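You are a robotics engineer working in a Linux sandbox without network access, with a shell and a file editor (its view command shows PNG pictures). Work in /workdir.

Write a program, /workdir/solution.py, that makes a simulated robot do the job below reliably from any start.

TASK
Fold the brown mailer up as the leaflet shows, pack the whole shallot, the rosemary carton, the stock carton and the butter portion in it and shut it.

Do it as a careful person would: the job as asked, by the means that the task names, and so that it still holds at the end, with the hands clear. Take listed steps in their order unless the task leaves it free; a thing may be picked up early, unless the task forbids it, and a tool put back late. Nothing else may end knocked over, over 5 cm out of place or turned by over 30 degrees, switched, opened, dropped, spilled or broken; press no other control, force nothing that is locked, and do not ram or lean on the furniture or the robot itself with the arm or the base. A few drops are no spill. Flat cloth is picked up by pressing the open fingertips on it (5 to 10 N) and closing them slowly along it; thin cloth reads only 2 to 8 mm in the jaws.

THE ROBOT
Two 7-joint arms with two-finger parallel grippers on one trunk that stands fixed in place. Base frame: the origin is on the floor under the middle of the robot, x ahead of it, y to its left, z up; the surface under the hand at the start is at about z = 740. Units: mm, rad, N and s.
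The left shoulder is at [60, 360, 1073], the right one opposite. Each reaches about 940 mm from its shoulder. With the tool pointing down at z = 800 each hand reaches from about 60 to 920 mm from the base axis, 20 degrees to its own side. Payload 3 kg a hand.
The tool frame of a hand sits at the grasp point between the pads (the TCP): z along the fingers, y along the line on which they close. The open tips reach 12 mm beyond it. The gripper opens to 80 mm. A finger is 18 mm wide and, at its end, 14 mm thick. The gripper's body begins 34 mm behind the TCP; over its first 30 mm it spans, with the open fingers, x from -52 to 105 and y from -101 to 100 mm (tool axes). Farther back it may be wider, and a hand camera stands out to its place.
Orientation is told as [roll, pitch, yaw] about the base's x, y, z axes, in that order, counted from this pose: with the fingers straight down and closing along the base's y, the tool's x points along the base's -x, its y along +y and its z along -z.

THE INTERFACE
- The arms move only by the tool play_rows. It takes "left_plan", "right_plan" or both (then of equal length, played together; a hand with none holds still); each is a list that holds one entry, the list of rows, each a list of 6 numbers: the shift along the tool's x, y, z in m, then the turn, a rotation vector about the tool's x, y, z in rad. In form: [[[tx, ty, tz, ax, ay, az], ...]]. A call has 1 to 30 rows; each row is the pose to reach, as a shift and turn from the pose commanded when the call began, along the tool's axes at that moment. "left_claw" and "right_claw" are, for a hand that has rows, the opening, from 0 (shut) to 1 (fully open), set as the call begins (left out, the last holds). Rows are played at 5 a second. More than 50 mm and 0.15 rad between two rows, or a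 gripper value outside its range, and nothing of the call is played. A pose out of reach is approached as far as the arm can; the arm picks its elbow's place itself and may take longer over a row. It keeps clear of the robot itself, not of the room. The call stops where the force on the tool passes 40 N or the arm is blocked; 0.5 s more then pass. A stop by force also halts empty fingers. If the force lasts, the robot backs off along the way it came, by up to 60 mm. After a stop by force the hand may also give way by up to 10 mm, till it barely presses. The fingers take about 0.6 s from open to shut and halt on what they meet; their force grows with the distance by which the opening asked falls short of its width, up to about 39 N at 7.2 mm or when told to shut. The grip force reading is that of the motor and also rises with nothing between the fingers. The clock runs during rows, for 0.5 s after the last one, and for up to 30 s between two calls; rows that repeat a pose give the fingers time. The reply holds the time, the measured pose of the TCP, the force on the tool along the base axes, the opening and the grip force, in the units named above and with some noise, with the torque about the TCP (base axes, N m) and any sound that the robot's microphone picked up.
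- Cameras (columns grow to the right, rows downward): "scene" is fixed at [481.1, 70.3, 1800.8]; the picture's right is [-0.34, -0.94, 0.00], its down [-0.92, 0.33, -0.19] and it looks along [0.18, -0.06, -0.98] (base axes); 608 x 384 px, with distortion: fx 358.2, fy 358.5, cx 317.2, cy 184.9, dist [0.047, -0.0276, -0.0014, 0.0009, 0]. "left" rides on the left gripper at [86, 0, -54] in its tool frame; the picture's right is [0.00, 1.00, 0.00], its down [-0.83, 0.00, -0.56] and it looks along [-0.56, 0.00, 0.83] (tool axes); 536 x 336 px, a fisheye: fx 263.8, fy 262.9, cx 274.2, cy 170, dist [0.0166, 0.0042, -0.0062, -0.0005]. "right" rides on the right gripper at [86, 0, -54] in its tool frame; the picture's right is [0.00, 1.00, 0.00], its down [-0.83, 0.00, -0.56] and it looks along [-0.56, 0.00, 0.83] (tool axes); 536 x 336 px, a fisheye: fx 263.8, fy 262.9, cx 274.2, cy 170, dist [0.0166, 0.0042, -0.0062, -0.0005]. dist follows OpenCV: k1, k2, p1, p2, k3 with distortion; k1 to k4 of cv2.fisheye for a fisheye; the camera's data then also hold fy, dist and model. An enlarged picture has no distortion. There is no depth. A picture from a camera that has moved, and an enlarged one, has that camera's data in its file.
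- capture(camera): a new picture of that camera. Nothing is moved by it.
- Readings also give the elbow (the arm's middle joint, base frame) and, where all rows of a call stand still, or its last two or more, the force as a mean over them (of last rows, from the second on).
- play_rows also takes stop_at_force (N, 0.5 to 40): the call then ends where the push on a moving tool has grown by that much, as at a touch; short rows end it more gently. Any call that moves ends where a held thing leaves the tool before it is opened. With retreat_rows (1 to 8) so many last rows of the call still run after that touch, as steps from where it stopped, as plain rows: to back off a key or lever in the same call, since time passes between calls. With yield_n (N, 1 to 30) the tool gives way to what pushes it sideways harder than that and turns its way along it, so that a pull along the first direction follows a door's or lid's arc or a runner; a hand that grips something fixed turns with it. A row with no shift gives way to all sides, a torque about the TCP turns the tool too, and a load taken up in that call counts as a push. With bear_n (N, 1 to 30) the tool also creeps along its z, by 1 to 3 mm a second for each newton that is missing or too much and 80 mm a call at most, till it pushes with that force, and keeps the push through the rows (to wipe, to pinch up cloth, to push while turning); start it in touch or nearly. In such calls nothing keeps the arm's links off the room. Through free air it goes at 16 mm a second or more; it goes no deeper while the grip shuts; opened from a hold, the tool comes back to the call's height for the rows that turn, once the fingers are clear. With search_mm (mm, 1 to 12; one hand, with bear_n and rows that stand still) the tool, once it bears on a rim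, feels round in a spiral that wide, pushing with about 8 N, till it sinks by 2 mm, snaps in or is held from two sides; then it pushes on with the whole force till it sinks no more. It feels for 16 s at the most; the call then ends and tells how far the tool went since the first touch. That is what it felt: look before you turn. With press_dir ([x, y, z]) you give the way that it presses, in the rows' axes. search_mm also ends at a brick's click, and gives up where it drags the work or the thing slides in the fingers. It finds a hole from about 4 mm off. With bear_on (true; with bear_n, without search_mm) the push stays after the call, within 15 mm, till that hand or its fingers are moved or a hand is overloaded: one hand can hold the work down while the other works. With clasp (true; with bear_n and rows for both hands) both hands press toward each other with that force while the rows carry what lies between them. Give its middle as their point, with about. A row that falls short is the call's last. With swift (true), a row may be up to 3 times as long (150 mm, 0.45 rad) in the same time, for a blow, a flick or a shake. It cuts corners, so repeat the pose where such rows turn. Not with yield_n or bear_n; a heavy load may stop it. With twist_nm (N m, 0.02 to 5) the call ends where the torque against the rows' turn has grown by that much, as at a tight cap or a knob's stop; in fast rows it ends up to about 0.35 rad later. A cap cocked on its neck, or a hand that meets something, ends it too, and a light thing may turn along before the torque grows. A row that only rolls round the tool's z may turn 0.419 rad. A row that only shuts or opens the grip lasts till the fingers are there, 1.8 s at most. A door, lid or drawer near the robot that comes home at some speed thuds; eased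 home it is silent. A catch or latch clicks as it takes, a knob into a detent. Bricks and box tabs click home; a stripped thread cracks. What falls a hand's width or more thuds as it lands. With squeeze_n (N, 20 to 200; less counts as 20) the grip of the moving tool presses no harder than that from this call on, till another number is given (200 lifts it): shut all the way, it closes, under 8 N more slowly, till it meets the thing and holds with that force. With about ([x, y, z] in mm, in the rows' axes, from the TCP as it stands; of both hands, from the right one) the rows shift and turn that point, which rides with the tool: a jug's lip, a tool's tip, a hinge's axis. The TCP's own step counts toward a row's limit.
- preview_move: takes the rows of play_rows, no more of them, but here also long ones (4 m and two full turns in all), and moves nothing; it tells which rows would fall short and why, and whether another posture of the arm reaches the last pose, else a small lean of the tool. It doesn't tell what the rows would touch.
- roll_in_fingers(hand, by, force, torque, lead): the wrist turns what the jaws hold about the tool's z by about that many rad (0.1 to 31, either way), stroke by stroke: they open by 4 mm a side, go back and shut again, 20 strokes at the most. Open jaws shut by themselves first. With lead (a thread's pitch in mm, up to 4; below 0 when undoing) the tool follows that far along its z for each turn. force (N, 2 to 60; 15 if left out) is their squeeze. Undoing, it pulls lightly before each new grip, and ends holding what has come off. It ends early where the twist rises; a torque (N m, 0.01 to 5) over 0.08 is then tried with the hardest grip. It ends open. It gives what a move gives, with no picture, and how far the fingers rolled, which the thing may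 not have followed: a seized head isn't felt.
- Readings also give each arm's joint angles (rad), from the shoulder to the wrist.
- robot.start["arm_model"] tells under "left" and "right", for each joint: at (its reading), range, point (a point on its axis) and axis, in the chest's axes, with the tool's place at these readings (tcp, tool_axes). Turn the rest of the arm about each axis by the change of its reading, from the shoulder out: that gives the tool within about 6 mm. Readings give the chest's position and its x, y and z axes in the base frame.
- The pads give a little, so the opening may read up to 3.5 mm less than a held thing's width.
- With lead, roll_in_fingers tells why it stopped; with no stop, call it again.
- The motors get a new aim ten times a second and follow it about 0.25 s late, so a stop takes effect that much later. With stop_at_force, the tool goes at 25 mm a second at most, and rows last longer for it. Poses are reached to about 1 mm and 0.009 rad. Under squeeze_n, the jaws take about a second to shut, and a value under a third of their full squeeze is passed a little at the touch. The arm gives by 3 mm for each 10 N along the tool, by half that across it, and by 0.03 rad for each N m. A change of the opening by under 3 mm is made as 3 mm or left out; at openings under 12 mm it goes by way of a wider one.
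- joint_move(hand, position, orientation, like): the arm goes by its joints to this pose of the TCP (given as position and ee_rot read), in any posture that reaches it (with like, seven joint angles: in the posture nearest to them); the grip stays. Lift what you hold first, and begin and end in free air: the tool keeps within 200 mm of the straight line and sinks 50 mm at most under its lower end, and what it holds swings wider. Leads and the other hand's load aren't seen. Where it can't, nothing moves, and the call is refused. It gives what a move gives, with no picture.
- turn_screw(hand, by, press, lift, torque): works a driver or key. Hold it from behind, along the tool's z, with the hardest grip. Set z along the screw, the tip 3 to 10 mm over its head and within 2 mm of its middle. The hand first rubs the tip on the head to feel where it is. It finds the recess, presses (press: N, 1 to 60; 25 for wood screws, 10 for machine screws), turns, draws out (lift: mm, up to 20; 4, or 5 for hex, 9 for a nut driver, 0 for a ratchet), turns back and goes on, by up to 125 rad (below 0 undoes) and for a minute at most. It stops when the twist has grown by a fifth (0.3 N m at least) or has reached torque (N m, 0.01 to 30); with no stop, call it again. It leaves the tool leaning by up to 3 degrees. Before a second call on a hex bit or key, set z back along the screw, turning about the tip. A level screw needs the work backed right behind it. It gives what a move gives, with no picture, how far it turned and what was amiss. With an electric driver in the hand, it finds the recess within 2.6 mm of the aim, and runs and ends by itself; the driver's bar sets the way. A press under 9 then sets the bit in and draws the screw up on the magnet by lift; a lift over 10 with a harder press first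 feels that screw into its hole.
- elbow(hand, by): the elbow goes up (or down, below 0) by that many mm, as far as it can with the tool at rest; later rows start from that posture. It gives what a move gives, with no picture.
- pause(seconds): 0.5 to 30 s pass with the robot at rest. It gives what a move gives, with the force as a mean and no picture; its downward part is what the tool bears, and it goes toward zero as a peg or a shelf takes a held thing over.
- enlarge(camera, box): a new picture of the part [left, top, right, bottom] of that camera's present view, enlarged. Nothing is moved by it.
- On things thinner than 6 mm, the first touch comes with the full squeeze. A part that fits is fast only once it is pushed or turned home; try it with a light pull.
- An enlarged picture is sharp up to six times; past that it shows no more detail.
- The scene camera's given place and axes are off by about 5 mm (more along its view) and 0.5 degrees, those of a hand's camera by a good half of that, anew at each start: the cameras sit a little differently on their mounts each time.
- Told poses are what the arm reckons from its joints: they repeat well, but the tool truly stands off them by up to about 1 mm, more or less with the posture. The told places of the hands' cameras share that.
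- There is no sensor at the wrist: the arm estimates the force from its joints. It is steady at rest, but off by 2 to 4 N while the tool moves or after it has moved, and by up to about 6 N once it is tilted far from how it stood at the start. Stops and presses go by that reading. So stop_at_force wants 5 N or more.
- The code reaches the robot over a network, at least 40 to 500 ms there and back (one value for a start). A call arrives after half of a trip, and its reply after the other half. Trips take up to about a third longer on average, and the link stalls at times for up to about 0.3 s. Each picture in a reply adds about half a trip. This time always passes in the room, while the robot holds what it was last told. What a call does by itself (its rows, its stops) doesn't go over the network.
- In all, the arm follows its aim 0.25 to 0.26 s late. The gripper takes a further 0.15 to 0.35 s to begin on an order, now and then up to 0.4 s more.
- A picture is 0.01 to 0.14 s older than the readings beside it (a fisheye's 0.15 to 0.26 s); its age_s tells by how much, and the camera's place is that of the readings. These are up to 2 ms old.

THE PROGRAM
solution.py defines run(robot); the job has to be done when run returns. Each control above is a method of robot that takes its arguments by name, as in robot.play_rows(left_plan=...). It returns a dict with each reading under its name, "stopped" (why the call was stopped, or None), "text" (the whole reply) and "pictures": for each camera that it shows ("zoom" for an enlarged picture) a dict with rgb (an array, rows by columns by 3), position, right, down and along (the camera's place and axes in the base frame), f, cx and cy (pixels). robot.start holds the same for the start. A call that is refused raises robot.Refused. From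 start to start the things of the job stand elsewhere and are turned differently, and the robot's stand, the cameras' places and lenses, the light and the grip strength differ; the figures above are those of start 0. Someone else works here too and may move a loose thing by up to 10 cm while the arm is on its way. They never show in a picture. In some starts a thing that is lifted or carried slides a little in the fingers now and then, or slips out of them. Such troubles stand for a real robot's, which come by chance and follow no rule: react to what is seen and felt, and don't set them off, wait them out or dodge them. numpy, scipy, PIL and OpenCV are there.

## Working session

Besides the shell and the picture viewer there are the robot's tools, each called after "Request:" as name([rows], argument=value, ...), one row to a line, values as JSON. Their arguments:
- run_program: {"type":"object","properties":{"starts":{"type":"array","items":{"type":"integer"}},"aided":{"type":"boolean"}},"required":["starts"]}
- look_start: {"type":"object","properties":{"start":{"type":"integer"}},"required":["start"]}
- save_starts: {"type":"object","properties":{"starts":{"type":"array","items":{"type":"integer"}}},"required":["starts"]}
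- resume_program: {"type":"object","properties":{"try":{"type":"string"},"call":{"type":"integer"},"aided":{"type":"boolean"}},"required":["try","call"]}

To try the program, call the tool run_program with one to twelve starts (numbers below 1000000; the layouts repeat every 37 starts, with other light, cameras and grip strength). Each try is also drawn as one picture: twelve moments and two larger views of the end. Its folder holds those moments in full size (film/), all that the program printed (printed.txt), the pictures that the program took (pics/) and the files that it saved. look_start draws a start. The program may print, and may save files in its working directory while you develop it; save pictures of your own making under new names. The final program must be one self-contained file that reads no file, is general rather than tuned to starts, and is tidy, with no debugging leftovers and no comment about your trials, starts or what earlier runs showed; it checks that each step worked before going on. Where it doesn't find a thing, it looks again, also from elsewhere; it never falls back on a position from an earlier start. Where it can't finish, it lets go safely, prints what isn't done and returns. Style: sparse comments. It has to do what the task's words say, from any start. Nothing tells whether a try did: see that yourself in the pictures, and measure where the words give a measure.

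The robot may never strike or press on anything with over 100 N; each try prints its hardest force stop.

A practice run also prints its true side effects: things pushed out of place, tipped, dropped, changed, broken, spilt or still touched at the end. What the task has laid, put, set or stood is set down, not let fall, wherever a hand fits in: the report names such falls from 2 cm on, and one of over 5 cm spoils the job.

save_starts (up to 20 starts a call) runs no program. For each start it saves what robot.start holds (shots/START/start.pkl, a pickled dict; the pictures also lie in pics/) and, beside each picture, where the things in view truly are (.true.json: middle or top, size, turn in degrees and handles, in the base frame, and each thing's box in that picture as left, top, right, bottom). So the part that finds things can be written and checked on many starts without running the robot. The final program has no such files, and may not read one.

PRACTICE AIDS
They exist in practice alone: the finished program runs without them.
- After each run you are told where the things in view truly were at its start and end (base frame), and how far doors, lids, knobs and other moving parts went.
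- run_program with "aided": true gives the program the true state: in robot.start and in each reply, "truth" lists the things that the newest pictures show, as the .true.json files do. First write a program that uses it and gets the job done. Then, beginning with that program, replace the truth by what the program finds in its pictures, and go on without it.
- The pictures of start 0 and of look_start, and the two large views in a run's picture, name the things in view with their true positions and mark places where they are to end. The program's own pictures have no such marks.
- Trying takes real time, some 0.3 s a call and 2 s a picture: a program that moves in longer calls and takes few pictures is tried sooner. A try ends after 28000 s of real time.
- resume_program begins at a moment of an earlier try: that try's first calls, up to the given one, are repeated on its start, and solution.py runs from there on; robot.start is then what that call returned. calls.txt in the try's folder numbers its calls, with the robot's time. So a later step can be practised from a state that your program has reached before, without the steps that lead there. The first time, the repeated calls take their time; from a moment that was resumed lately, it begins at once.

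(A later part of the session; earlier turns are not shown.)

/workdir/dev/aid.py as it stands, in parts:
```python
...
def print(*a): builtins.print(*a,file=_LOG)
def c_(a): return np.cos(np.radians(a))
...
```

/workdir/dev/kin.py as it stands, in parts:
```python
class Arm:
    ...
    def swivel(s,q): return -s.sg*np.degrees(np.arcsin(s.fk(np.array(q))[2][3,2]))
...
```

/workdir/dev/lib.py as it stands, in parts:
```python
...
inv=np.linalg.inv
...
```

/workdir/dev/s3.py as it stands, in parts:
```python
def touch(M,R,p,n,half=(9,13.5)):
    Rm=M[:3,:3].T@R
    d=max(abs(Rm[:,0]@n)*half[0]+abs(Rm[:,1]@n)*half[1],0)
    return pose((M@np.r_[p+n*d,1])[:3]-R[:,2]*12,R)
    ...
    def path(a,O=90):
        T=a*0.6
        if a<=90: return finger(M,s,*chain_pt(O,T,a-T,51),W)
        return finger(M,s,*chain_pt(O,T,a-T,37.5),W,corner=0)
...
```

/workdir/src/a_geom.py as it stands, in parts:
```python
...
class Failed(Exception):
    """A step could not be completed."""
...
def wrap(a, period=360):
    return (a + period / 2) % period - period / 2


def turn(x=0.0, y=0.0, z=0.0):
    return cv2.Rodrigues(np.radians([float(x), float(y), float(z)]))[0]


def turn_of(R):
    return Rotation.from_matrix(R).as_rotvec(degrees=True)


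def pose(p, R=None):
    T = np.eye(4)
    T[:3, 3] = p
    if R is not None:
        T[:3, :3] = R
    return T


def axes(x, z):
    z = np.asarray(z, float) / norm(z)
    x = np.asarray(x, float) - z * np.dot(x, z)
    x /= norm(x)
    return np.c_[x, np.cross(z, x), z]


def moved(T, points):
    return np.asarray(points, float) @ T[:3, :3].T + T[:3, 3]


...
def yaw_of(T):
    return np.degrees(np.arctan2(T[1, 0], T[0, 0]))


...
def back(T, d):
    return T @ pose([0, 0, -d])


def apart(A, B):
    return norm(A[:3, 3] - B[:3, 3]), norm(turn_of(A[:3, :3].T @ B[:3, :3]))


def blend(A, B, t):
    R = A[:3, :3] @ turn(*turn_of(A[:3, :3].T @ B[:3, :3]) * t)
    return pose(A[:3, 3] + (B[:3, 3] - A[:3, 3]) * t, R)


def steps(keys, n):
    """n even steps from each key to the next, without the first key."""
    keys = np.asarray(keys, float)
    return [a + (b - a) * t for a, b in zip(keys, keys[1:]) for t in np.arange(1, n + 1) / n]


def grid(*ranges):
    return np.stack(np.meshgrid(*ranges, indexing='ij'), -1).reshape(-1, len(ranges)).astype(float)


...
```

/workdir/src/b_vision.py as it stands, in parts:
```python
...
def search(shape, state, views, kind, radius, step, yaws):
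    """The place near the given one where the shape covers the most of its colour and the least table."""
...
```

```bash
cd /workdir; for r in 046 048 050 051 052 053 054 055 056; do d=$(ls -d runs/${r}*); echo "### $r"; sed -n '/^def main/,$p' $d/solution.py | head -12; done; sed -n '/^def walls(/,/^def main/p' runs/053*/solution.py; echo; cut -c1-190 runs/055*/log.txt | head -70
```

```text
### 046
def main(b):
    M=true_frame(b); s=-1; w='left'; h='right'; W=48
    b.cmd[h]=up(M@fF(90)@gripF(45,1,21,25),-7); b.pic(w)
    def path(a,O=90):
        T=min(a*0.5,90)
        return finger(M,s,*chain_pt(O,T,a-T,37.5),W,corner=0)
    for a in range(98,136,4):
        b.go(**{w:path(a)},v=1,hold=1)
        for i in range(12):
            if b.force(w)[2]<14: break
            wait(b,3)
        st3(b,f'r{a} {i}',M,[w])
### 048
def main(b):
    M=true_frame(b); s=-1; w='left'; h='right'; W=48
    b.cmd[h]=up(M@fF(90)@gripF(45,1,21,25),-7); b.pic(w)
    for u,z,W in ((102,33,36),(103,30,26),(104,28,18),(105,27,12),(105,24,12),(105,22,12),(105,20,12),(105,18,12),(105,16,12),(105,16,0)):
        b.go(**{w:tip(M,s*u,-5,z,270)},v=2,claws={w:W/80},hold=3); st3(b,f'W{W}',M,[w])
    print('CALL',b.n)
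    b.claw(w,0.4,4); st3(b,'open',M,[w]); b.go(**{w:up(b.cmd[w],80)}); st3(b,'up',M,[w]); b.pic(w); b.pic(h)
### 050
def main(b):
    M=true_frame(b); s=-1; w='left'; h='right'
    b.cmd[h]=up(M@fF(90)@gripF(45,1,21,25),-7); b.pic(w)
    for z in (16,14,12.5,11,10):
        b.go(**{w:tip(M,s*105,-5,z,270)},v=1,hold=2); st3(b,f'z{z}',M,[w])
        wait(b,5); st3(b,'  w',M,[w])
    print('CALL',b.n)
    b.claw(w,0.4,4); st3(b,'open',M,[w]); b.go(**{w:up(b.cmd[w],80)}); st3(b,'up',M,[w]); b.pic(w); b.pic(h)
### 051
def main(b):
    M=true_frame(b); s=-1; w='left'; h='right'
    b.cmd[h]=up(M@fF(90)@gripF(45,1,21,25),-7); b.pic(h); b.pic(w)
    b.cmd[w]=tip(M,s*105,-5,16,270)
    for k,t in b.truth().items():
        if 'left' in k or 'back wall' in k: print(k,np.round((inv(M)@np.r_[t['pivot'],1])[:3],1),t['now'],t.get('size'))
    b.zoom(h,[170,0,380,130]); b.zoom(w,[190,60,360,200])
    b.go(**{w:tip(M,s*105,-5,21,270)},v=2,hold=2); st3(b,'ease',M,[w])
    b.claw(w,0,5); st3(b,'shut',M,[w])
    for z in (18,15,13):
        b.go(**{w:tip(M,s*105,-5,z,270)},v=1,hold=2); st3(b,f'z{z}',M,[w])
        wait(b,4); st3(b,'  w',M,[w])
### 052
def main(b):
    M=true_frame(b); s=-1; w='left'; h='right'
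    b.cmd[h]=up(M@fF(90)@gripF(45,1,21,25),-7); b.pic(w)
    T=lambda z: tip(M,s*105,-5,z,270)
    for W in (10,9,8):
        b.go(**{w:T(25)},v=2,claws={w:18/80},hold=3)
        b.claw(w,W/80,5); st3(b,f'W{W}',M,[w]); print(b.r['left_grip_force'])
        for z in (19,16,14):
            b.go(**{w:T(z)},v=1,hold=2); st3(b,f'z{z}',M,[w])
        wait(b,6); st3(b,'  w',M,[w])
        if ang(b,'left wall top')>80: break
    print('CALL',b.n)
### 053
def main(b):
    walls(b); b.pic('scene')
### 054
def main(b):
    walls2(b); b.pic('scene')
### 055
def main(b):
    M=true_frame(b); b.cmd['right']=up(HF(M,'right'),-7)
    walls2(b); b.pic('scene')
### 056
def main(b):
    M=true_frame(b); b.cmd['left']=up(HF(M,'left'),-7); wait(b,0.5); h='left'
    b.go(**{h:[HF(M,h),HF(M,h,90)]},v=4); b.claw(h,0.3,3); b.go(**{h:[back(HF(M,h,90),100)]})
    A,B=b.cmd[h],side(M,h)
    for t in (.25,.5,.75,1): b.go(left=blend(A,B,t))
def walls(b):
    M=true_frame(b)
    hold_front(b,'right',M); M=true_frame(b)
    b.go(left=[down([480,330,1000],-90)])
    ear(b,'left',-1,M,False,90); ear(b,'left',-1,M,True,65); b.go(left=side(M,'left')); print('CALL',b.n)
    hold_front(b,'left',M,90,'right'); b.pic('right')
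    ear(b,'right',1,M,False,90); ear(b,'right',1,M,True,68); print('CALL',b.n)
    chain_lift(b,'right','left',1,M,False); print('CALL',b.n); chain_roll(b,'right',1,M); click(b,'right',1,M); print('CALL',b.n)
    hold_front(b,'right',M,90,'left')
    chain_lift(b,'left','right',-1,M,True); print('CALL',b.n); chain_roll(b,'left',-1,M); click(b,'left',-1,M); print('CALL',b.n)
def main(b):

9 hold l(-45 -68 56) F(1 -0 19) w2.9 F=90 B=69 LFe=80 LBe=82  c(2 0 2) y-0 t0 
12 e45 r(152 -50 39) F(-1 -1 -1) w0.0 F=90 LFe=80 RFe=46 LBe=82  c(2 0 2) y-0 t0 
13 e90 r(118 -25 39) F(0 -1 -1) w0.0 F=90 LFe=80 RFe=96 LBe=82  c(2 0 2) y-0 t0 
14 e135 r(89 -26 39) F(1 1 -1) w0.0 F=90 B=69 LFe=80 RFe=138 LBe=82  c(2 0 2) y-0 t0 
16 off l(-45 -68 56) F(1 -0 19) w2.9 r(204 -38 89) F(-3 0 -1) w0.0 F=90 LFe=80 RFe=82 LBe=82  c(2 0 2) y-0 t0 
18 e45 r(155 59 52) F(1 1 -2) w0.0 F=90 LFe=80 RFe=82 LBe=82 RBe=36 RW=1  c(1 1 3) y-0 t1 
19 e90 r(123 35 60) F(3 1 0) w0.0 F=89 LFe=80 RFe=82 LBe=82 RBe=80 LO=1 RW=36  c(-9 11 6) y6 t4 
20 e135 r(83 38 61) F(0 -0 1) w0.0 F=85 B=75 LFe=80 RFe=82 RBe=116 LO=1 RW=96  c(-9 11 1) y6 t0 
22 off l(-46 -67 55) F(-1 2 15) w4.6 r(205 49 106) F(-3 -0 -0) w0.0 F=85 LFe=80 RFe=82 LBe=82 RBe=69 LO=1 RW=56  c(-8 10 2) y6 t0 
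CALL 22
26 edge l(-46 -86 95) F(-0 1 -0) w2.9 r(275 -5 20) F(5 2 -2) w46.9 F=55 LFe=80 RFe=82 LBe=82 RBe=68 RO=1  c(-1 -4 23) y-0 t17 
27 down l(-48 -79 56) F(-6 -2 4) w2.9 r(265 -4 37) F(6 3 1) w46.4 F=80 LFe=80 RFe=82 LBe=82 RBe=68 RO=5 RT=13 RI=12  c(-3 -1 3) y-0 t1 
28 press l(-48 -69 55) F(-8 -2 17) w2.9 r(265 -4 37) F(6 3 1) w46.4 F=90 B=69 LFe=80 RFe=82 LBe=82 RO=4 RT=13 RI=13  c(-2 -1 1) y-0 t0 
29 a50 r(213 -5 94) F(1 1 -1) w47.7 F=90 LFe=80 RFe=83 LBe=82 RBe=68 RO=21 RT=50 RI=14 RW=56  c(-2 -1 1) y-0 t0 
30 a90 r(143 -6 120) F(0 2 0) w47.7 F=90 LFe=80 RFe=88 LBe=82 RBe=76 RO=59 RT=55 RI=12 RW=56  c(-1 0 2) y-0 t0 
31 a116 r(97 -5 106) F(-0 1 2) w48.0 F=90 LFe=80 RFe=89 LBe=82 RBe=96 RO=85 RT=56 RI=13 RW=56  c(-1 0 1) y-0 t0 
CALL 31
33 r84 r(87 -5 91) F(-2 0 8) w48.3 F=90 B=69 LFe=80 RFe=90 RBe=105 RO=90 RT=36 RI=46 RW=56  c(-1 0 1) y-0 t0 
34 r90 0 r(87 -5 86) F(0 0 13) w47.9 F=90 B=70 LFe=80 RFe=93 RBe=106 RO=91 RT=30 RI=57 RW=56  c(-1 0 1) y-0 t0 
36 r95 1 r(86 -5 83) F(-1 -1 12) w48.0 F=90 B=72 LFe=80 RFe=102 RBe=108 RO=91 RT=30 RI=62 RW=56  c(-1 0 1) y-0 t0 
39 r100 2 r(86 -5 80) F(0 -0 13) w47.9 F=90 B=75 LFe=80 RFe=108 RBe=109 RO=91 RT=32 RI=62 RW=56  c(-1 0 1) y-0 t0 
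42 r105 2 r(86 -5 76) F(-1 1 13) w48.1 F=90 B=78 LFe=79 RFe=107 RBe=110 RO=91 RT=36 RI=63 RW=56  c(-1 0 1) y-0 t0 
44 r110 1 r(87 -5 73) F(-1 0 15) w48.1 F=90 B=81 LFe=79 RFe=108 RBe=110 RO=91 RT=38 RI=66 RW=56  c(-1 0 1) y-0 t0 
46 r115 1 r(88 -5 69) F(-1 1 12) w48.1 F=90 B=83 LFe=79 RFe=103 RBe=108 RO=91 RT=38 RI=72 RW=56  c(-1 0 1) y-0 t0 
47 r120 0 r(89 -5 67) F(-1 0 14) w48.1 F=90 B=84 LFe=79 RFe=101 RBe=106 RO=91 RT=37 RI=76 RW=56  c(-1 0 1) y-0 t0 
48 r125 0 r(92 -6 58) F(-2 0 3) w48.0 F=90 B=83 LFe=79 RFe=90 RBe=89 RO=88 RT=52 RI=76 RW=56  c(-1 0 1) y-0 t0 
49 r130 0 r(93 -6 55) F(-2 2 2) w48.1 F=90 B=82 LFe=79 RFe=89 RBe=89 RO=86 RT=55 RI=77 RW=56  c(-1 0 1) y-0 t0 
50 r135 0 r(95 -6 52) F(-4 2 2) w48.4 F=90 B=82 LFe=79 RFe=89 RBe=89 RO=87 RT=53 RI=82 RW=56  c(-1 0 1) y-0 t0 
51 W36 r(100 -6 45) F(-4 -0 2) w36.8 F=90 B=82 LFe=79 RFe=90 RBe=89 RO=88 RT=54 RI=97 RW=56  c(-0 0 1) y-0 t0 
52 W26 r(101 -5 42) F(-2 -0 2) w26.2 F=90 B=82 LFe=79 RFe=90 RBe=90 RO=89 RT=54 RI=108 RW=56  c(-0 0 1) y-0 t0 
53 W18 r(102 -5 39) F(-3 0 2) w18.8 F=90 B=83 LFe=79 RFe=90 RBe=90 RO=90 RT=55 RI=114 RW=56  c(-0 0 1) y-0 t0 
55 W9 r(104 -5 36) F(1 0 0) w9.8 F=90 LFe=79 RFe=90 LBe=82 RBe=90 RO=90 RT=58 RI=121 RW=54  c(-0 0 2) y-0 t0 
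56 z13 r(104 -5 35) F(6 -5 28) w10.2 F=90 LFe=79 RFe=90 LBe=82 RBe=90 RO=90 RT=66 RI=112 RW=54  c(-0 0 1) y-0 t0 
57   w r(104 -5 35) F(6 -5 26) w10.3 F=90 LFe=79 RFe=90 LBe=82 RBe=90 RO=90 RT=69 RI=110 RW=54  c(-0 1 1) y-0 t0 
58   w r(104 -4 34) F(6 -6 26) w10.3 F=90 B=84 LFe=79 RFe=90 RBe=90 RO=90 RT=69 RI=110 RW=54  c(-0 1 1) y-0 t0 
59   w r(104 -4 34) F(6 -5 26) w10.3 F=90 B=84 LFe=79 RFe=90 RBe=90 RO=90 RT=69 RI=110 RW=54  c(-0 1 1) y-0 t0 
60   w r(103 -4 34) F(6 -5 28) w10.3 F=90 B=84 LFe=79 RFe=90 RBe=90 RO=90 RT=69 RI=110 RW=54  c(-0 1 1) y-0 t0 
62 W8 r(104 -6 36) F(1 -0 0) w9.2 F=90 LFe=79 RFe=90 LBe=82 RBe=90 RO=90 RT=64 RI=116 RW=54  c(-0 1 2) y-0 t0 
63 z13 r(104 -5 34) F(6 -6 26) w10.0 F=90 LFe=79 RFe=90 LBe=82 RBe=90 RO=90 RT=69 RI=110 RW=54  c(-1 1 1) y-0 t0 
64   w r(103 -5 34) F(5 -6 25) w10.0 F=90 LFe=79 RFe=90 LBe=82 RBe=90 RO=90 RT=69 RI=110 RW=54  c(-1 1 1) y-0 t0 
65   w r(103 -5 34) F(5 -5 25) w10.0 F=90 LFe=79 RFe=90 LBe=82 RBe=90 RO=90 RT=69 RI=110 RW=54  c(-1 1 1) y-0 t0 
66   w r(103 -4 34) F(5 -4 25) w10.0 F=90 LFe=79 RFe=90 LBe=82 RBe=90 RO=90 RT=69 RI=110 RW=54  c(-1 1 1) y-0 t0 
67   w r(103 -4 34) F(5 -4 25) w10.0 F=90 LFe=79 RFe=90 LBe=82 RBe=90 RO=90 RT=69 RI=110 RW=54  c(-1 1 1) y-0 t0 
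69 W7 r(104 -5 36) F(1 -2 1) w9.2 F=90 LFe=79 RFe=90 LBe=82 RBe=90 RO=90 RT=63 RI=116 RW=54  c(-1 1 1) y-0 t0 
70 z13 r(104 -5 34) F(5 -5 26) w9.3 F=90 LFe=79 RFe=90 LBe=82 RBe=90 RO=90 RT=70 RI=110 RW=54  c(-1 1 1) y-0 t0 
71   w r(104 -5 34) F(4 -4 21) w9.4 F=90 LFe=79 RFe=90 LBe=82 RBe=90 RO=90 RT=78 RI=103 RW=54  c(-1 1 1) y-0 t0 
72   w r(103 -4 33) F(3 -3 21) w9.4 F=90 LFe=79 RFe=90 LBe=82 RBe=90 RO=90 RT=80 RI=100 RW=49  c(-1 1 1) y-0 t0 heard: click, click
74 set r(103 -4 32) F(3 -4 27) w9.4 F=90 LFe=79 RFe=90 LBe=82 RBe=90 RO=90 RT=88 RI=92 RW=48  c(-1 2 1) y-0 t0 
77 done r(328 -60 201) F(-1 2 -0) w28.5 F=90 B=87 LFe=79 RFe=90 LBe=82 RO=90 RT=88 RI=92  c(-1 1 2) y-0 t0 
CALL 77
SHORT left 222 0.79 left hand out of reach, approached as far as the arm can: row 5 (row 5: joint 6, 7 at its end (1 is at the shoulder); short by 28.0 mm and 0.105 rad)
85 hold r(43 -70 54) F(1 -0 17) w2.9 F=90 B=88 LFe=79 RFe=90 LBe=82 RBe=90 RO=90 RT=87 RI=92  c(-0 -1 1) y0 t0 
SHORT left 143 0.81 left hand out of reach, approached as far as the arm can: row 7 (row 7: joint 5, 6 at its end (1 is at the shoulder); short by 16.0 mm and 0.122 rad)
90 edge l(-274 -5 21) F(2 1 -1) w47.9 r(43 -70 78) F(-1 1 -1) w2.9 F=89 B=88 RFe=90 RBe=90 LO=-4 RO=90 LT=-1 RT=87 LI=-1 RI=92  c(-0 -1 23) y0 t1 
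91 down l(-263 -5 37) F(1 0 -2) w47.9 r(44 -69 56) F(-2 0 0) w2.9 F=89 B=88 RFe=90 RBe=90 RO=90 RT=87 RI=92  c(-0 -1 2) y0 t0 
92 press l(-263 -5 37) F(1 -0 -2) w47.9 r(43 -69 54) F(1 -1 16) w2.9 F=90 B=88 RFe=90 RBe=90 RO=90 RT=87 RI=92  c(-0 0 1) y0 t0 
SHORT left 54 0.14 left hand out of reach, approached as far as the arm can: row 5 (row 5: joint 1, 6 at its end (1 is at the shoulder); short by 6.0 mm and 0.017 rad)
93 a50 l(-252 -6 56) F(0 1 0) w47.9 F=90 LFe=79 RFe=90 RBe=90 RO=90 RT=87 RI=92  c(-0 0 1) y0 t0 left hand out of reach, approached as far as the arm can: row 5 (row 5: joint 1, 6 at its 
SHORT left 118 0.14 left hand out of reach, approached as far as the arm can: row 2 (row 2: joint 1, 6 at its end (1 is at the shoulder); short by 6.0 mm and 0.017 rad)
94 a90 l(-247 -7 59) F(0 1 -1) w47.9 F=90 LFe=79 RFe=90 RBe=90 RO=90 RT=87 RI=92  c(-0 0 1) y0 t0 left hand out of reach, approached as far as the arm can: row 2 (row 2: joint 1, 6 at its 
SHORT left 145 0.14 left hand out of reach, approached as far as the arm can: row 3 (row 3: joint 1, 6 at its end (1 is at the shoulder); short by 7.0 mm and 0.017 rad)
95 a116 l(-238 -9 63) F(0 -0 -2) w47.9 F=90 LFe=79 RFe=90 RBe=90 RO=90 RT=87 RI=92  c(-0 0 1) y0 t0 left hand out of reach, approached as far as the arm can: row 3 (row 3: joint 1, 6 at its 
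CALL 95
SHORT left 144 0.14 left hand out of reach, approached as far as the arm can: row 1 (row 1: joint 1, 6 at its end (1 is at the shoulder); short by 31.0 mm and 0.035 rad)
97 r84 l(-232 -10 64) F(1 -1 1) w47.9 F=90 LFe=79 RFe=90 RBe=90 RO=90 RT=87 RI=92  c(-0 0 1) y0 t0 left hand out of reach, approached as far as the arm can: row 1 (row 1: joint 1, 6 at its 
SHORT left 36 0.04 left hand out of reach, approached as far as the arm can: row 8 (row 8: joint 1, 6 at its end (1 is at the shoulder); short by 3.0 mm and 0.017 rad)
SHORT left 77 0.09 left hand out of reach, approached as far as the arm can: row 1 (row 1: joint 1, 6 at its end (1 is at the shoulder); short by 33.0 mm and 0.035 rad)
```

View /workdir/runs/071_start5/film.png

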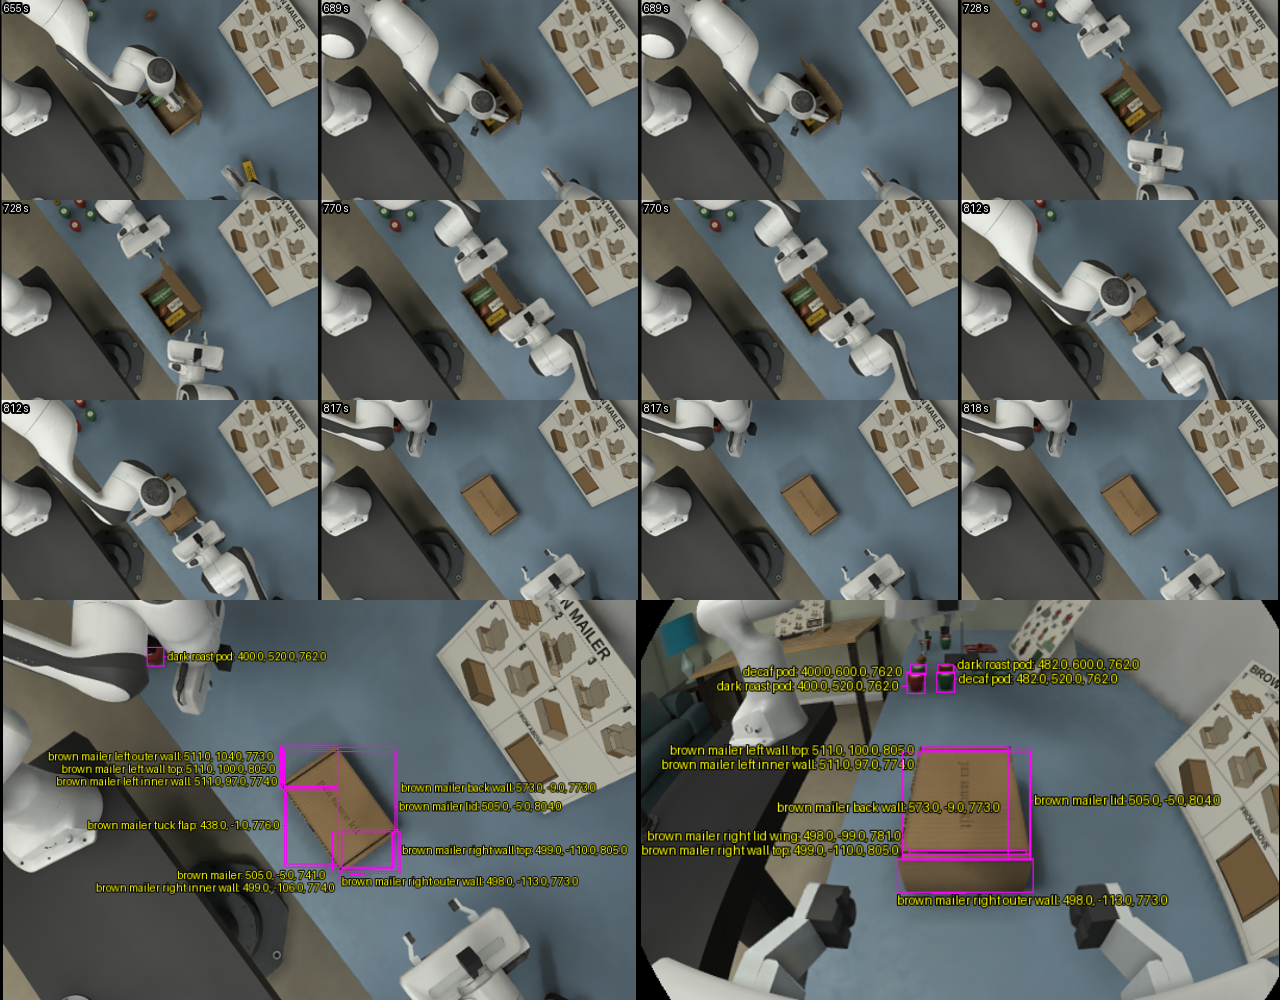

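```bash
cd /workdir; cat runs/*/trace.jsonl | python3 -c "
import sys,json,re,collections
C=collections.Counter()
for l in sys.stdin:
    try: n=json.loads(l)['note']
    except: continue
    C[re.sub(r'-?[\d.]+','#',n)[:330]]+=1
for k,v in C.most_common(40): print(v,k)
"; grep -h "LEFT TOOL\|ABORT" runs/*/log.txt | sed 's/[0-9]\+/#/g' | sort | uniq -c | cut -c1-300; head -c 600 runs/071*/calls.txt; cat runs/071*/printed.txt | head
```

```text
318 
3 left hand out of reach, approached as far as the arm can: row # (row #: joint #, # at its end (# is at the shoulder); short by # mm and # rad)
3 stops so far: #, the hardest at # N / stopped in row # (left hand): the force on the tool passed its limit at # N (the readings are from after the stop); the commanded pose is now the measured one
3 right hand out of reach, approached as far as the arm can: row # (row #: the arm would meet the other arm; short by # mm and # rad)
2 stopped in row # (right hand): the held thing left the tool; the commanded pose is now the measured one
1 heard: click, click
1 stopped in row # (left hand): the held thing left the tool; the commanded pose is now the measured one
1 stops so far: #, the hardest at # N / stopped in row # (right hand): the force on the tool passed its limit at # N (the readings are from after the stop); the commanded pose is now the measured one
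      4 ABORT # left hand out of reach, approached as far as the arm can: row # (row #: the arm would meet the other arm; short by #.# mm and #.# rad)
      4 ABORT # right hand out of reach, approached as far as the arm can: row # (row #: the arm would meet the other arm; short by #.# mm and #.# rad)
      1 ABORT # stopped in row # (right hand): the held thing left the tool; the commanded pose is now the measured one
      2 ABORT # stops so far: #, the hardest at # N / stopped in row # (left hand): the force on the tool passed its limit at # N (the readings are from after the stop) (hand on the other arm); the commanded pose i
     11 ABORT # stops so far: #, the hardest at # N / stopped in row # (left hand): the force on the tool passed its limit at # N (the readings are from after the stop); the commanded pose is now the measured one
      6 ABORT # stops so far: #, the hardest at # N / stopped in row # (right hand): the force on the tool passed its limit at # N (the readings are from after the stop); the commanded pose is now the measured one
      1 LEFT TOOL # # 'stopped in row # (left hand): the held thing left the tool; the commanded pose is now the measured one'
      1 LEFT TOOL # # 'stopped in row # (right hand): the held thing left the tool; the commanded pose is now the measured one'
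1 3.9 s play_rows
2 5.4 s play_rows
3 7.8 s play_rows
4 12.3 s play_rows
5 14.0 s play_rows
6 19.1 s play_rows
7 22.0 s play_rows
8 27.4 s play_rows
9 38.2 s pause
10 41.3 s play_rows
11 43.7 s play_rows
12 47.3 s play_rows
13 47.6 s capture
14 50.9 s play_rows
15 53.7 s play_rows
16 56.9 s play_rows
17 59.0 s play_rows
18 60.7 s play_rows
19 61.1 s capture
20 63.5 s play_rows
21 66.3 s play_rows
22 68.6 s play_rows
23 70.8 s play_rows
24 72.5 s play_rows
25 72.8 s capture
26 76.2 s play_rows
27 78.7 s play_rows
28 82.2 s play_rows
29 84.3 s play_rows
30 86.0 s play_rows
31 88.2 s play_rows
32
```

```bash
cd /workdir; cat > src/c_arms.py <<'EOF'


# The arms. A hand's attitude is split into a lean and a yaw, so that wide turns avoid the wrist's stop.

def split(T, side):
    Q = T[:3, :3] @ DOWN
    axis = np.array([-Q[1, 2], Q[0, 2], 0.0])
    lean = axis * np.degrees(np.arctan2(norm(axis), Q[2, 2])) / max(norm(axis), 1e-9)
    return np.r_[T[:3, 3], lean[:2], wrap(yaw_of(turn(*-lean) @ Q) + 90 * side) - 90 * side]


def join(x):
    return pose(x[:3], turn(x[3], x[4]) @ turn(z=x[5]) @ DOWN)


def rows_needed(A, B, side, speed, spin):
    distance, angle = apart(A, B)
    if angle >= 45:
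        change = split(B, side) - split(A, side)
        angle = norm(change[3:5]) + abs(change[5])
    return max(1, int(np.ceil(max(distance / speed, angle / spin) - 1e-6)))


def between(A, B, side, n):
    if apart(A, B)[1] < 45:
        return [blend(A, B, t) for t in np.arange(1, n + 1) / n]
    return [join(x) for x in steps([split(A, side), split(B, side)], n)]


def block(x0, x1, y0, y1, z0, z1, step):
    return grid(*[np.linspace(a, b, max(2, round((b - a) / step) + 1)) for a, b in ((x0, x1), (y0, y1), (z0, z1))])


def fingers(opening):
    x, share, z = grid(np.linspace(-9, 9, 5), (0, 0.5, 1), np.linspace(-25, 12, 10)).T
    y = opening / 2 + share * (13.5 + 0.66 * np.maximum(-6 - z, 0))
    return np.r_[np.c_[x, y, z], np.c_[x, -y, z]]


BODY = np.r_[block(-24, 24, -103, 103, -112, -34, 16), block(-52, -28, -16, 16, -85, -44, 16),
             block(73, 115, -21, 21, -87, -45, 14), block(-45, 45, -45, 45, -260, -112, 30)]


class Arm:
    """The kinematics of one arm. Its swivel is how far the elbow leans outward."""

    def __init__(self, start, name):
        model = start['arm_model'][name]
        self.side = SIDE[name]
        self.zero, self.range = np.degrees(model['at']), np.degrees(model['range'])
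        # A stretched elbow and a straight wrist are avoided too.
        self.range[[3, 5], 0] = 20, 2
        self.points = np.array(model['point'], float)
        self.axes = model['axis'] / norm(model['axis'], axis=1, keepdims=True)
        self.chest = pose(start['chest position'], np.transpose(start['chest axes']))
        self.tool = pose(model['tcp'], axes(model['tool_axes'][0], model['tool_axes'][2]))

    def forward(self, q):
        """The tool's pose, and each joint's point and axis."""
        X, points, directions = self.chest, [], []
        for p, axis, angle in zip(self.points, self.axes, q - self.zero):
            points.append(moved(X, p))
            directions.append(X[:3, :3] @ axis)
            R = turn(*axis * angle)
            X = X @ pose(p - R @ p, R)
        return X @ self.tool, np.array(points), np.array(directions)

    def solve(self, T, q, swivel=None):
        """The joint angles nearest to q that reach T, regardless of their limits; NaN if there are none."""
        for _ in range(25 if np.isfinite(q).all() else 0):
            X, points, directions = self.forward(q)
            miss = np.r_[(T[:3, 3] - X[:3, 3]) / 300, np.radians(turn_of(T[:3, :3] @ X[:3, :3].T))]
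            J = np.r_[np.cross(directions, X[:3, 3] - points).T / 300, directions.T]
            if swivel is not None:
                miss = np.r_[miss, -self.side * sin(swivel) - directions[3, 2]]
                J = np.r_[J, [np.r_[np.cross(directions[:3], directions[3])[:, 2], np.zeros(4)]]]
            if np.abs(miss).max() < 3e-3:
                return q
            change = np.degrees(J.T @ np.linalg.solve(J @ J.T + 1e-4 * np.eye(len(miss)), miss))
            q = q + change / max(1, np.abs(change).max() / 17)
        return np.full(7, np.nan)

    def posture(self, T, swivel):
        q = np.array([0, 15, 0, 110, 0, 55, -45.0])
        home = self.forward(q)[0]
        for share in (0.3, 0.6, 1):
            q = self.solve(home, q, swivel * share)
        start, goal = split(home, self.side), split(T, self.side)
        for x in steps([start, np.r_[goal[:5], start[5]]], 5):
            q = self.solve(join(x), q, swivel)
        if np.isfinite(q).all():
            middle = self.range[6].mean()
            q[6] = middle + wrap(q[6] + (goal[5] - start[5]) * self.side - middle)
        return self.solve(T, q, swivel)

    def route(self, poses, q):
        """The joint angles at each of the poses, passing from one to the next in rows."""
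        found, last = [], poses[0]
        for T in poses:
            for X in between(last, T, self.side, rows_needed(last, T, self.side, 90, 20)):
                q = self.solve(X, q)
            found.append(q)
            last = T
        return np.array(found)

    def slack(self, route):
        """The least angle left to any joint's limit."""
        return np.nan_to_num(np.minimum(route - self.range[:, 0], self.range[:, 1] - route).min(), nan=-99)

    def bones(self, q):
        """Points along the forearm, and along the wrist and the hand."""
        X, points, _ = self.forward(q)
        hand = np.r_[np.linspace([0, 0, -230], [0, 0, -20], 7), np.linspace([0, -70, -73], [0, 70, -73], 5)]
        return np.linspace(points[3], points[4], 10), moved(X, np.r_[hand, [[70, 0, -66]]])


def arm_gap(first, second):
    """The room to spare between each forearm and the other arm."""
    def distance(a, b):
        return norm(a[:, None] - b, axis=2).min()
    return min(distance(first[0], second[0]) - 230, distance(first[0], second[1]) - 150,
               distance(second[0], first[1]) - 150)


class Rig:
    """The robot with its latest readings."""

    def __init__(self, robot):
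        self.robot = robot
        self.readings = dict(robot.start)
        self.clicks = 0
        self.left, self.right = Hand(self, 'left'), Hand(self, 'right')
        self.left.other, self.right.other = self.right, self.left

    def call(self, control, **arguments):
        try:
            reply = getattr(self.robot, control)(**arguments)
        except self.robot.Refused as refusal:
            raise Failed(f'{control} was refused: {refusal}') from refusal
        self.readings.update(reply)
        self.clicks += ' '.join(re.findall('heard:.*', reply['text'])).count('click')
        return reply

    def pause(self, seconds):
        self.call('pause', seconds=seconds)

    def move(self, paths, speed=45, spin=8, opening=None, hold=0, **options):
        """Takes hands through their poses together, by speed (mm) and spin (degrees) a row. Tells of a touch."""
        paths = {hand: np.reshape(path, (-1, 4, 4)) for hand, path in paths.items()}
        rows = {hand: [hand.aim] for hand in paths}
        for k in range(max(map(len, paths.values()))):
            goals = {hand: path[min(k, len(path) - 1)] for hand, path in paths.items()}
            n = max(rows_needed(rows[hand][-1], goal, hand.side, speed, spin) for hand, goal in goals.items())
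            for hand, goal in goals.items():
                rows[hand] += between(rows[hand][-1], goal, hand.side, n)
        rows = {hand: poses[1:] + poses[-1:] * hold for hand, poses in rows.items()}
        claws = {} if opening is None else {f'{hand.name}_claw': min(opening / 80, 1.0) for hand in paths}
        while any(rows.values()):
            played = self.play({hand: poses[:30] for hand, poses in rows.items()}, {**options, **claws})
            if played is None:
                return True
            rows, claws = {hand: poses[played:] for hand, poses in rows.items()}, {}
        return False

    def play(self, plans, options):
        """Plays one call and tells how many rows are done; None after a touch that was asked for."""
        for hand, poses in plans.items():
            offsets = inv(hand.aim) @ np.array(poses)
            rows = np.c_[offsets[:, :3, 3] / 1000, np.radians(turn_of(offsets[:, :3, :3]))]
            options[f'{hand.name}_plan'] = [rows.tolist()]
        reply = self.call('play_rows', **options)
        short = 'out of reach' in reply['text']
        if not reply['stopped'] and not short:
            for hand, poses in plans.items():
                hand.aim = poses[-1]
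            return len(poses)
        overloaded = 'passed its limit' in reply['text']
        for hand in (self.left, self.right) if overloaded else plans:
            hand.aim, hand.adrift = hand.at(), True
        if 'held thing left' in reply['text']:
            if not any(hand.holds for hand in plans):
                return int(re.search(r'stopped in row (\d+)', reply['text']).group(1))
        elif 'stop_at_force' in options and not short and not overloaded:
            return None
        raise Failed(reply['stopped'] or 'a pose is out of reach')


class Hand:
    def __init__(self, rig, name):
        self.rig, self.name, self.side = rig, name, SIDE[name]
        self.arm = Arm(rig.robot.start, name)
        self.aim, self.adrift = self.at(), False
        self.holds = None

    def read(self, what):
        return np.array(self.rig.readings[f'{self.name}_{what}'])

    def at(self):
        return pose(self.read('position'), Rotation.from_euler('xyz', self.read('ee_rot')).as_matrix() @ DOWN)

    def width(self):
        return float(self.read('grip_width'))

    def joints(self):
        return np.degrees(self.read('joint angles'))

    def move(self, path, **options):
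        return self.rig.move({self: path}, **options)

    def grip(self, opening, rows=4, **options):
        self.move(self.aim, opening=opening, hold=rows - 1, **options)

    def travel(self, T, swivel, opening=None):
        """Goes through free air and arrives with the elbow at that swivel."""
        goal = self.arm.posture(T, swivel)
        if self.arm.slack(goal) < 0:
            raise Failed('a pose is out of reach')
        route = self.arm.route([self.aim] + between(self.aim, T, self.side, 4), self.joints())
        if self.adrift or self.arm.slack(route) < 5 or np.abs(route[-1] - goal).max() > 15:
            self.swing(T, goal)
        self.move(T, opening=opening, hold=1)

    def swing(self, T, goal, splits=2):
        """Moves by the joints, in parts if the tool would stray from the straight line."""
        halfway = (self.joints() + goal) / 2
        middle, line = self.arm.forward(halfway)[0], (self.aim[:3, 3] + T[:3, 3]) / 2
        if not splits or norm(middle[:3, 3] - line) < 70 and middle[2, 3] > line[2] - 25:
            try:
                reply = self.rig.call(
                    'joint_move', hand=self.name, position=T[:3, 3].tolist(), like=np.radians(goal).tolist(),
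                    orientation=Rotation.from_matrix(T[:3, :3] @ DOWN).as_euler('xyz').tolist())
            except Failed:
                if not splits:
                    raise
            else:
                self.aim, self.adrift = (self.at(), True) if reply['stopped'] else (T, False)
                if reply['stopped']:
                    raise Failed(reply['stopped'])
                return
        middle[:3, 3] = line + [0, 0, 15]
        solved = self.arm.solve(middle, halfway)
        self.swing(middle, solved if np.isfinite(solved).all() else halfway, splits - 1)
        self.swing(T, goal, splits - 1)

    def feel(self, T, direction, depth):
        """Pushes on from T until something holds the tool back. Tells how far past T that is."""
        lag = (self.aim[:3, 3] - self.at()[:3, 3]) @ direction
        for reach in depth + np.arange(4) * 1.5:
            self.move(pose(reach * direction) @ T, speed=2, hold=2)
            gone = (self.at()[:3, 3] - T[:3, 3]) @ direction
            if reach - gone - lag > 0.9:
                return gone
        raise Failed('nothing was felt where it was seen')
EOF
grep -B3 -A1 "LEFT TOOL" runs/*/log.txt | cut -c1-170; grep -h "edge" runs/057*/log.txt | head; for i in 0 1 2 3 13; do head -4 runs/057_start$i/log.txt | cut -c1-200; done
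```

```text
runs/062_start5/log.txt-3 wc100 l(-112 69 150) F(-3 2 -2) w31.9 r(113 69 150) F(2 3 1) w31.6 B=90 tuck=55 LBe=90 RBe=90 LT=88 RT=87 LI=91 RI=92 LW=83 RW=92  c(3 1 2) y1 t
runs/062_start5/log.txt-4 wc80 l(-92 68 150) F(-2 3 -3) w31.8 r(92 68 150) F(3 2 1) w32.1 B=90 tuck=55 LBe=90 RBe=90 LT=88 RT=87 LI=91 RI=92 LW=87 RW=144  c(23 7 2) y4 t0
runs/062_start5/log.txt-5 wc56 l(-67 68 150) F(-2 1 -2) w31.9 r(68 68 150) F(2 3 1) w33.1 B=90 tuck=55 LBe=90 RBe=90 LT=88 RT=87 LI=91 RI=92 LW=147 RW=146  c(8 10 2) y3 t
runs/062_start5/log.txt:LEFT TOOL 4 5 'stopped in row 4 (right hand): the held thing left the tool; the commanded pose is now the measured one'
runs/062_start5/log.txt-7 wclose l(-67 64 150) F(1 3 -1) w18.4 r(67 65 150) F(-1 3 0) w18.1 B=90 tuck=55 LBe=90 RBe=90 LT=88 RT=87 LI=91 RI=92 LW=158 RW=162  c(5 3 2) y0 
--
runs/063_start5/log.txt-13 l58 l(1 1 166) F(1 -1 4) w44.9 F=90 B=91 lid=30 tuck=103 LBe=90 LO=90 RO=90 LT=88 LI=91 LW=94 RW=96  c(1 3 1) y0 t0 
runs/063_start5/log.txt-14 l42 l(-0 -23 143) F(2 -1 3) w45.1 F=90 B=91 lid=46 tuck=100 LBe=90 LO=90 RO=90 LT=88 LI=91 LW=94 RW=96  c(1 6 1) y0 t0 
runs/063_start5/log.txt-15 l30 l(0 -37 121) F(1 -2 3) w44.9 F=90 B=91 lid=60 tuck=87 LBe=90 LO=90 RO=90 LT=88 LI=91 LW=94 RW=96  c(1 14 1) y0 t0 
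runs/063_start5/log.txt:LEFT TOOL 4 7 'stopped in row 4 (left hand): the held thing left the tool; the commanded pose is now the measured one'
runs/063_start5/log.txt-19 l24 l(-0 -42 109) F(0 1 1) w44.1 F=90 lid=67 tuck=76 LFe=90 LO=90 LT=88 RT=87 LI=91 LW=94 RW=96  c(0 20 1) y0 t0 grep: runs/057*/log.txt: No such file or directory
head: cannot open 'runs/057_start0/log.txt' for reading: No such file or directory
head: cannot open 'runs/057_start1/log.txt' for reading: No such file or directory
head: cannot open 'runs/057_start2/log.txt' for reading: No such file or directory
head: cannot open 'runs/057_start3/log.txt' for reading: No such file or directory
head: cannot open 'runs/057_start13/log.txt' for reading: No such file or directory
```

```bash
cd /workdir; ls runs/057_start0; sed -n '/^def main/,$p;/^def run/,$p' runs/057_start0/solution.py | head -20; for r in 024 025 026 027 028 029 030 031 032 033 034 035 036 037; do grep -H "lift\|^[0-9]* up\|away" runs/${r}*/log.txt 2>/dev/null | head -3 | cut -c1-200; done | head -20; sed -n '/^def main/,$p' runs/037*/solution.py; cut -c1-170 runs/037*/log.txt | head -40
```

```text
calls.txt
film
film.png
pics
printed.txt
solution.py
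def run(robot):
    robot.pause(seconds=25)
runs/024_start5/log.txt:15 away l(-30.0 -163.4 57.6) F(-1 2 -0) r(-30.6 12.5 18.3) F(3 1 19) F=15  d(-0.7 0.9 -0.0) z 741.0 
runs/024_start5/log.txt:27 away l(-30.4 -162.6 116.8) F(-1 2 -0) r(-30.2 11.5 18.3) F(2 -1 18) F=49  d(-0.2 -0.1 0.0) z 741.0 
runs/026_start5/log.txt:6 lift l(-30.2 -130.9 52.2) F(-2 -7 1) r(-31.0 12.7 18.4) F(4 1 20) F=39  d(-0.4 0.7 0.3) z 741.0 
runs/026_start5/log.txt:8 up l(-29.9 -83.3 55.9) F(-0 -3 -1) r(-30.8 12.3 18.4) F(3 1 20) F=96  d(-0.5 0.1 -0.2) z 741.0 
runs/026_start5/log.txt:10 away l(-29.4 -162.2 116.5) F(-2 1 0) r(-31.0 12.2 18.4) F(3 1 19) F=55  d(-0.6 0.1 -0.2) z 741.0 
runs/036_start5/log.txt:29 away l(30 -260 260) F(-1 2 -2) w31.8 q[-5,-22,2,153,1,49,-3] F=74  c(0 -0 1) y0 t0 
def main(b):
    turn(b,'right',1,mframe(500,0,-90))
    b.go(left=[high(down([480,230,1000],-90)),down([480,260,900],-90,0,0)]); b.pic('left'); b.pic('scene')
    b.go(left=tip(mframe(500,0,-90),-250,0,110,180,-45)); b.pic('left'); st3(b,'look',mframe(500,0,-90))
4 pinch r(25 -81 52) F(-1 -0 1) w2.9 q[37,57,27,77,-33,68,74] F=75 B=63  c(0 2 2) y0 t0 
6 turned r(27 -70 55) F(-2 1 -0) w2.9 q[-8,34,45,134,-54,31,-9] F=87 B=64  c(2 0 2) y0 t1 
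CALL 6
11 look l(-258 1 119) F(2 1 1) w31.8 q[8,12,-8,142,68,52,-146] r(27 -70 54) F(-1 1 -0) w2.9 q[-8,34,45,134,-54,30,-9] F=87 B=65  c(2 0 2) y0 t0 
```

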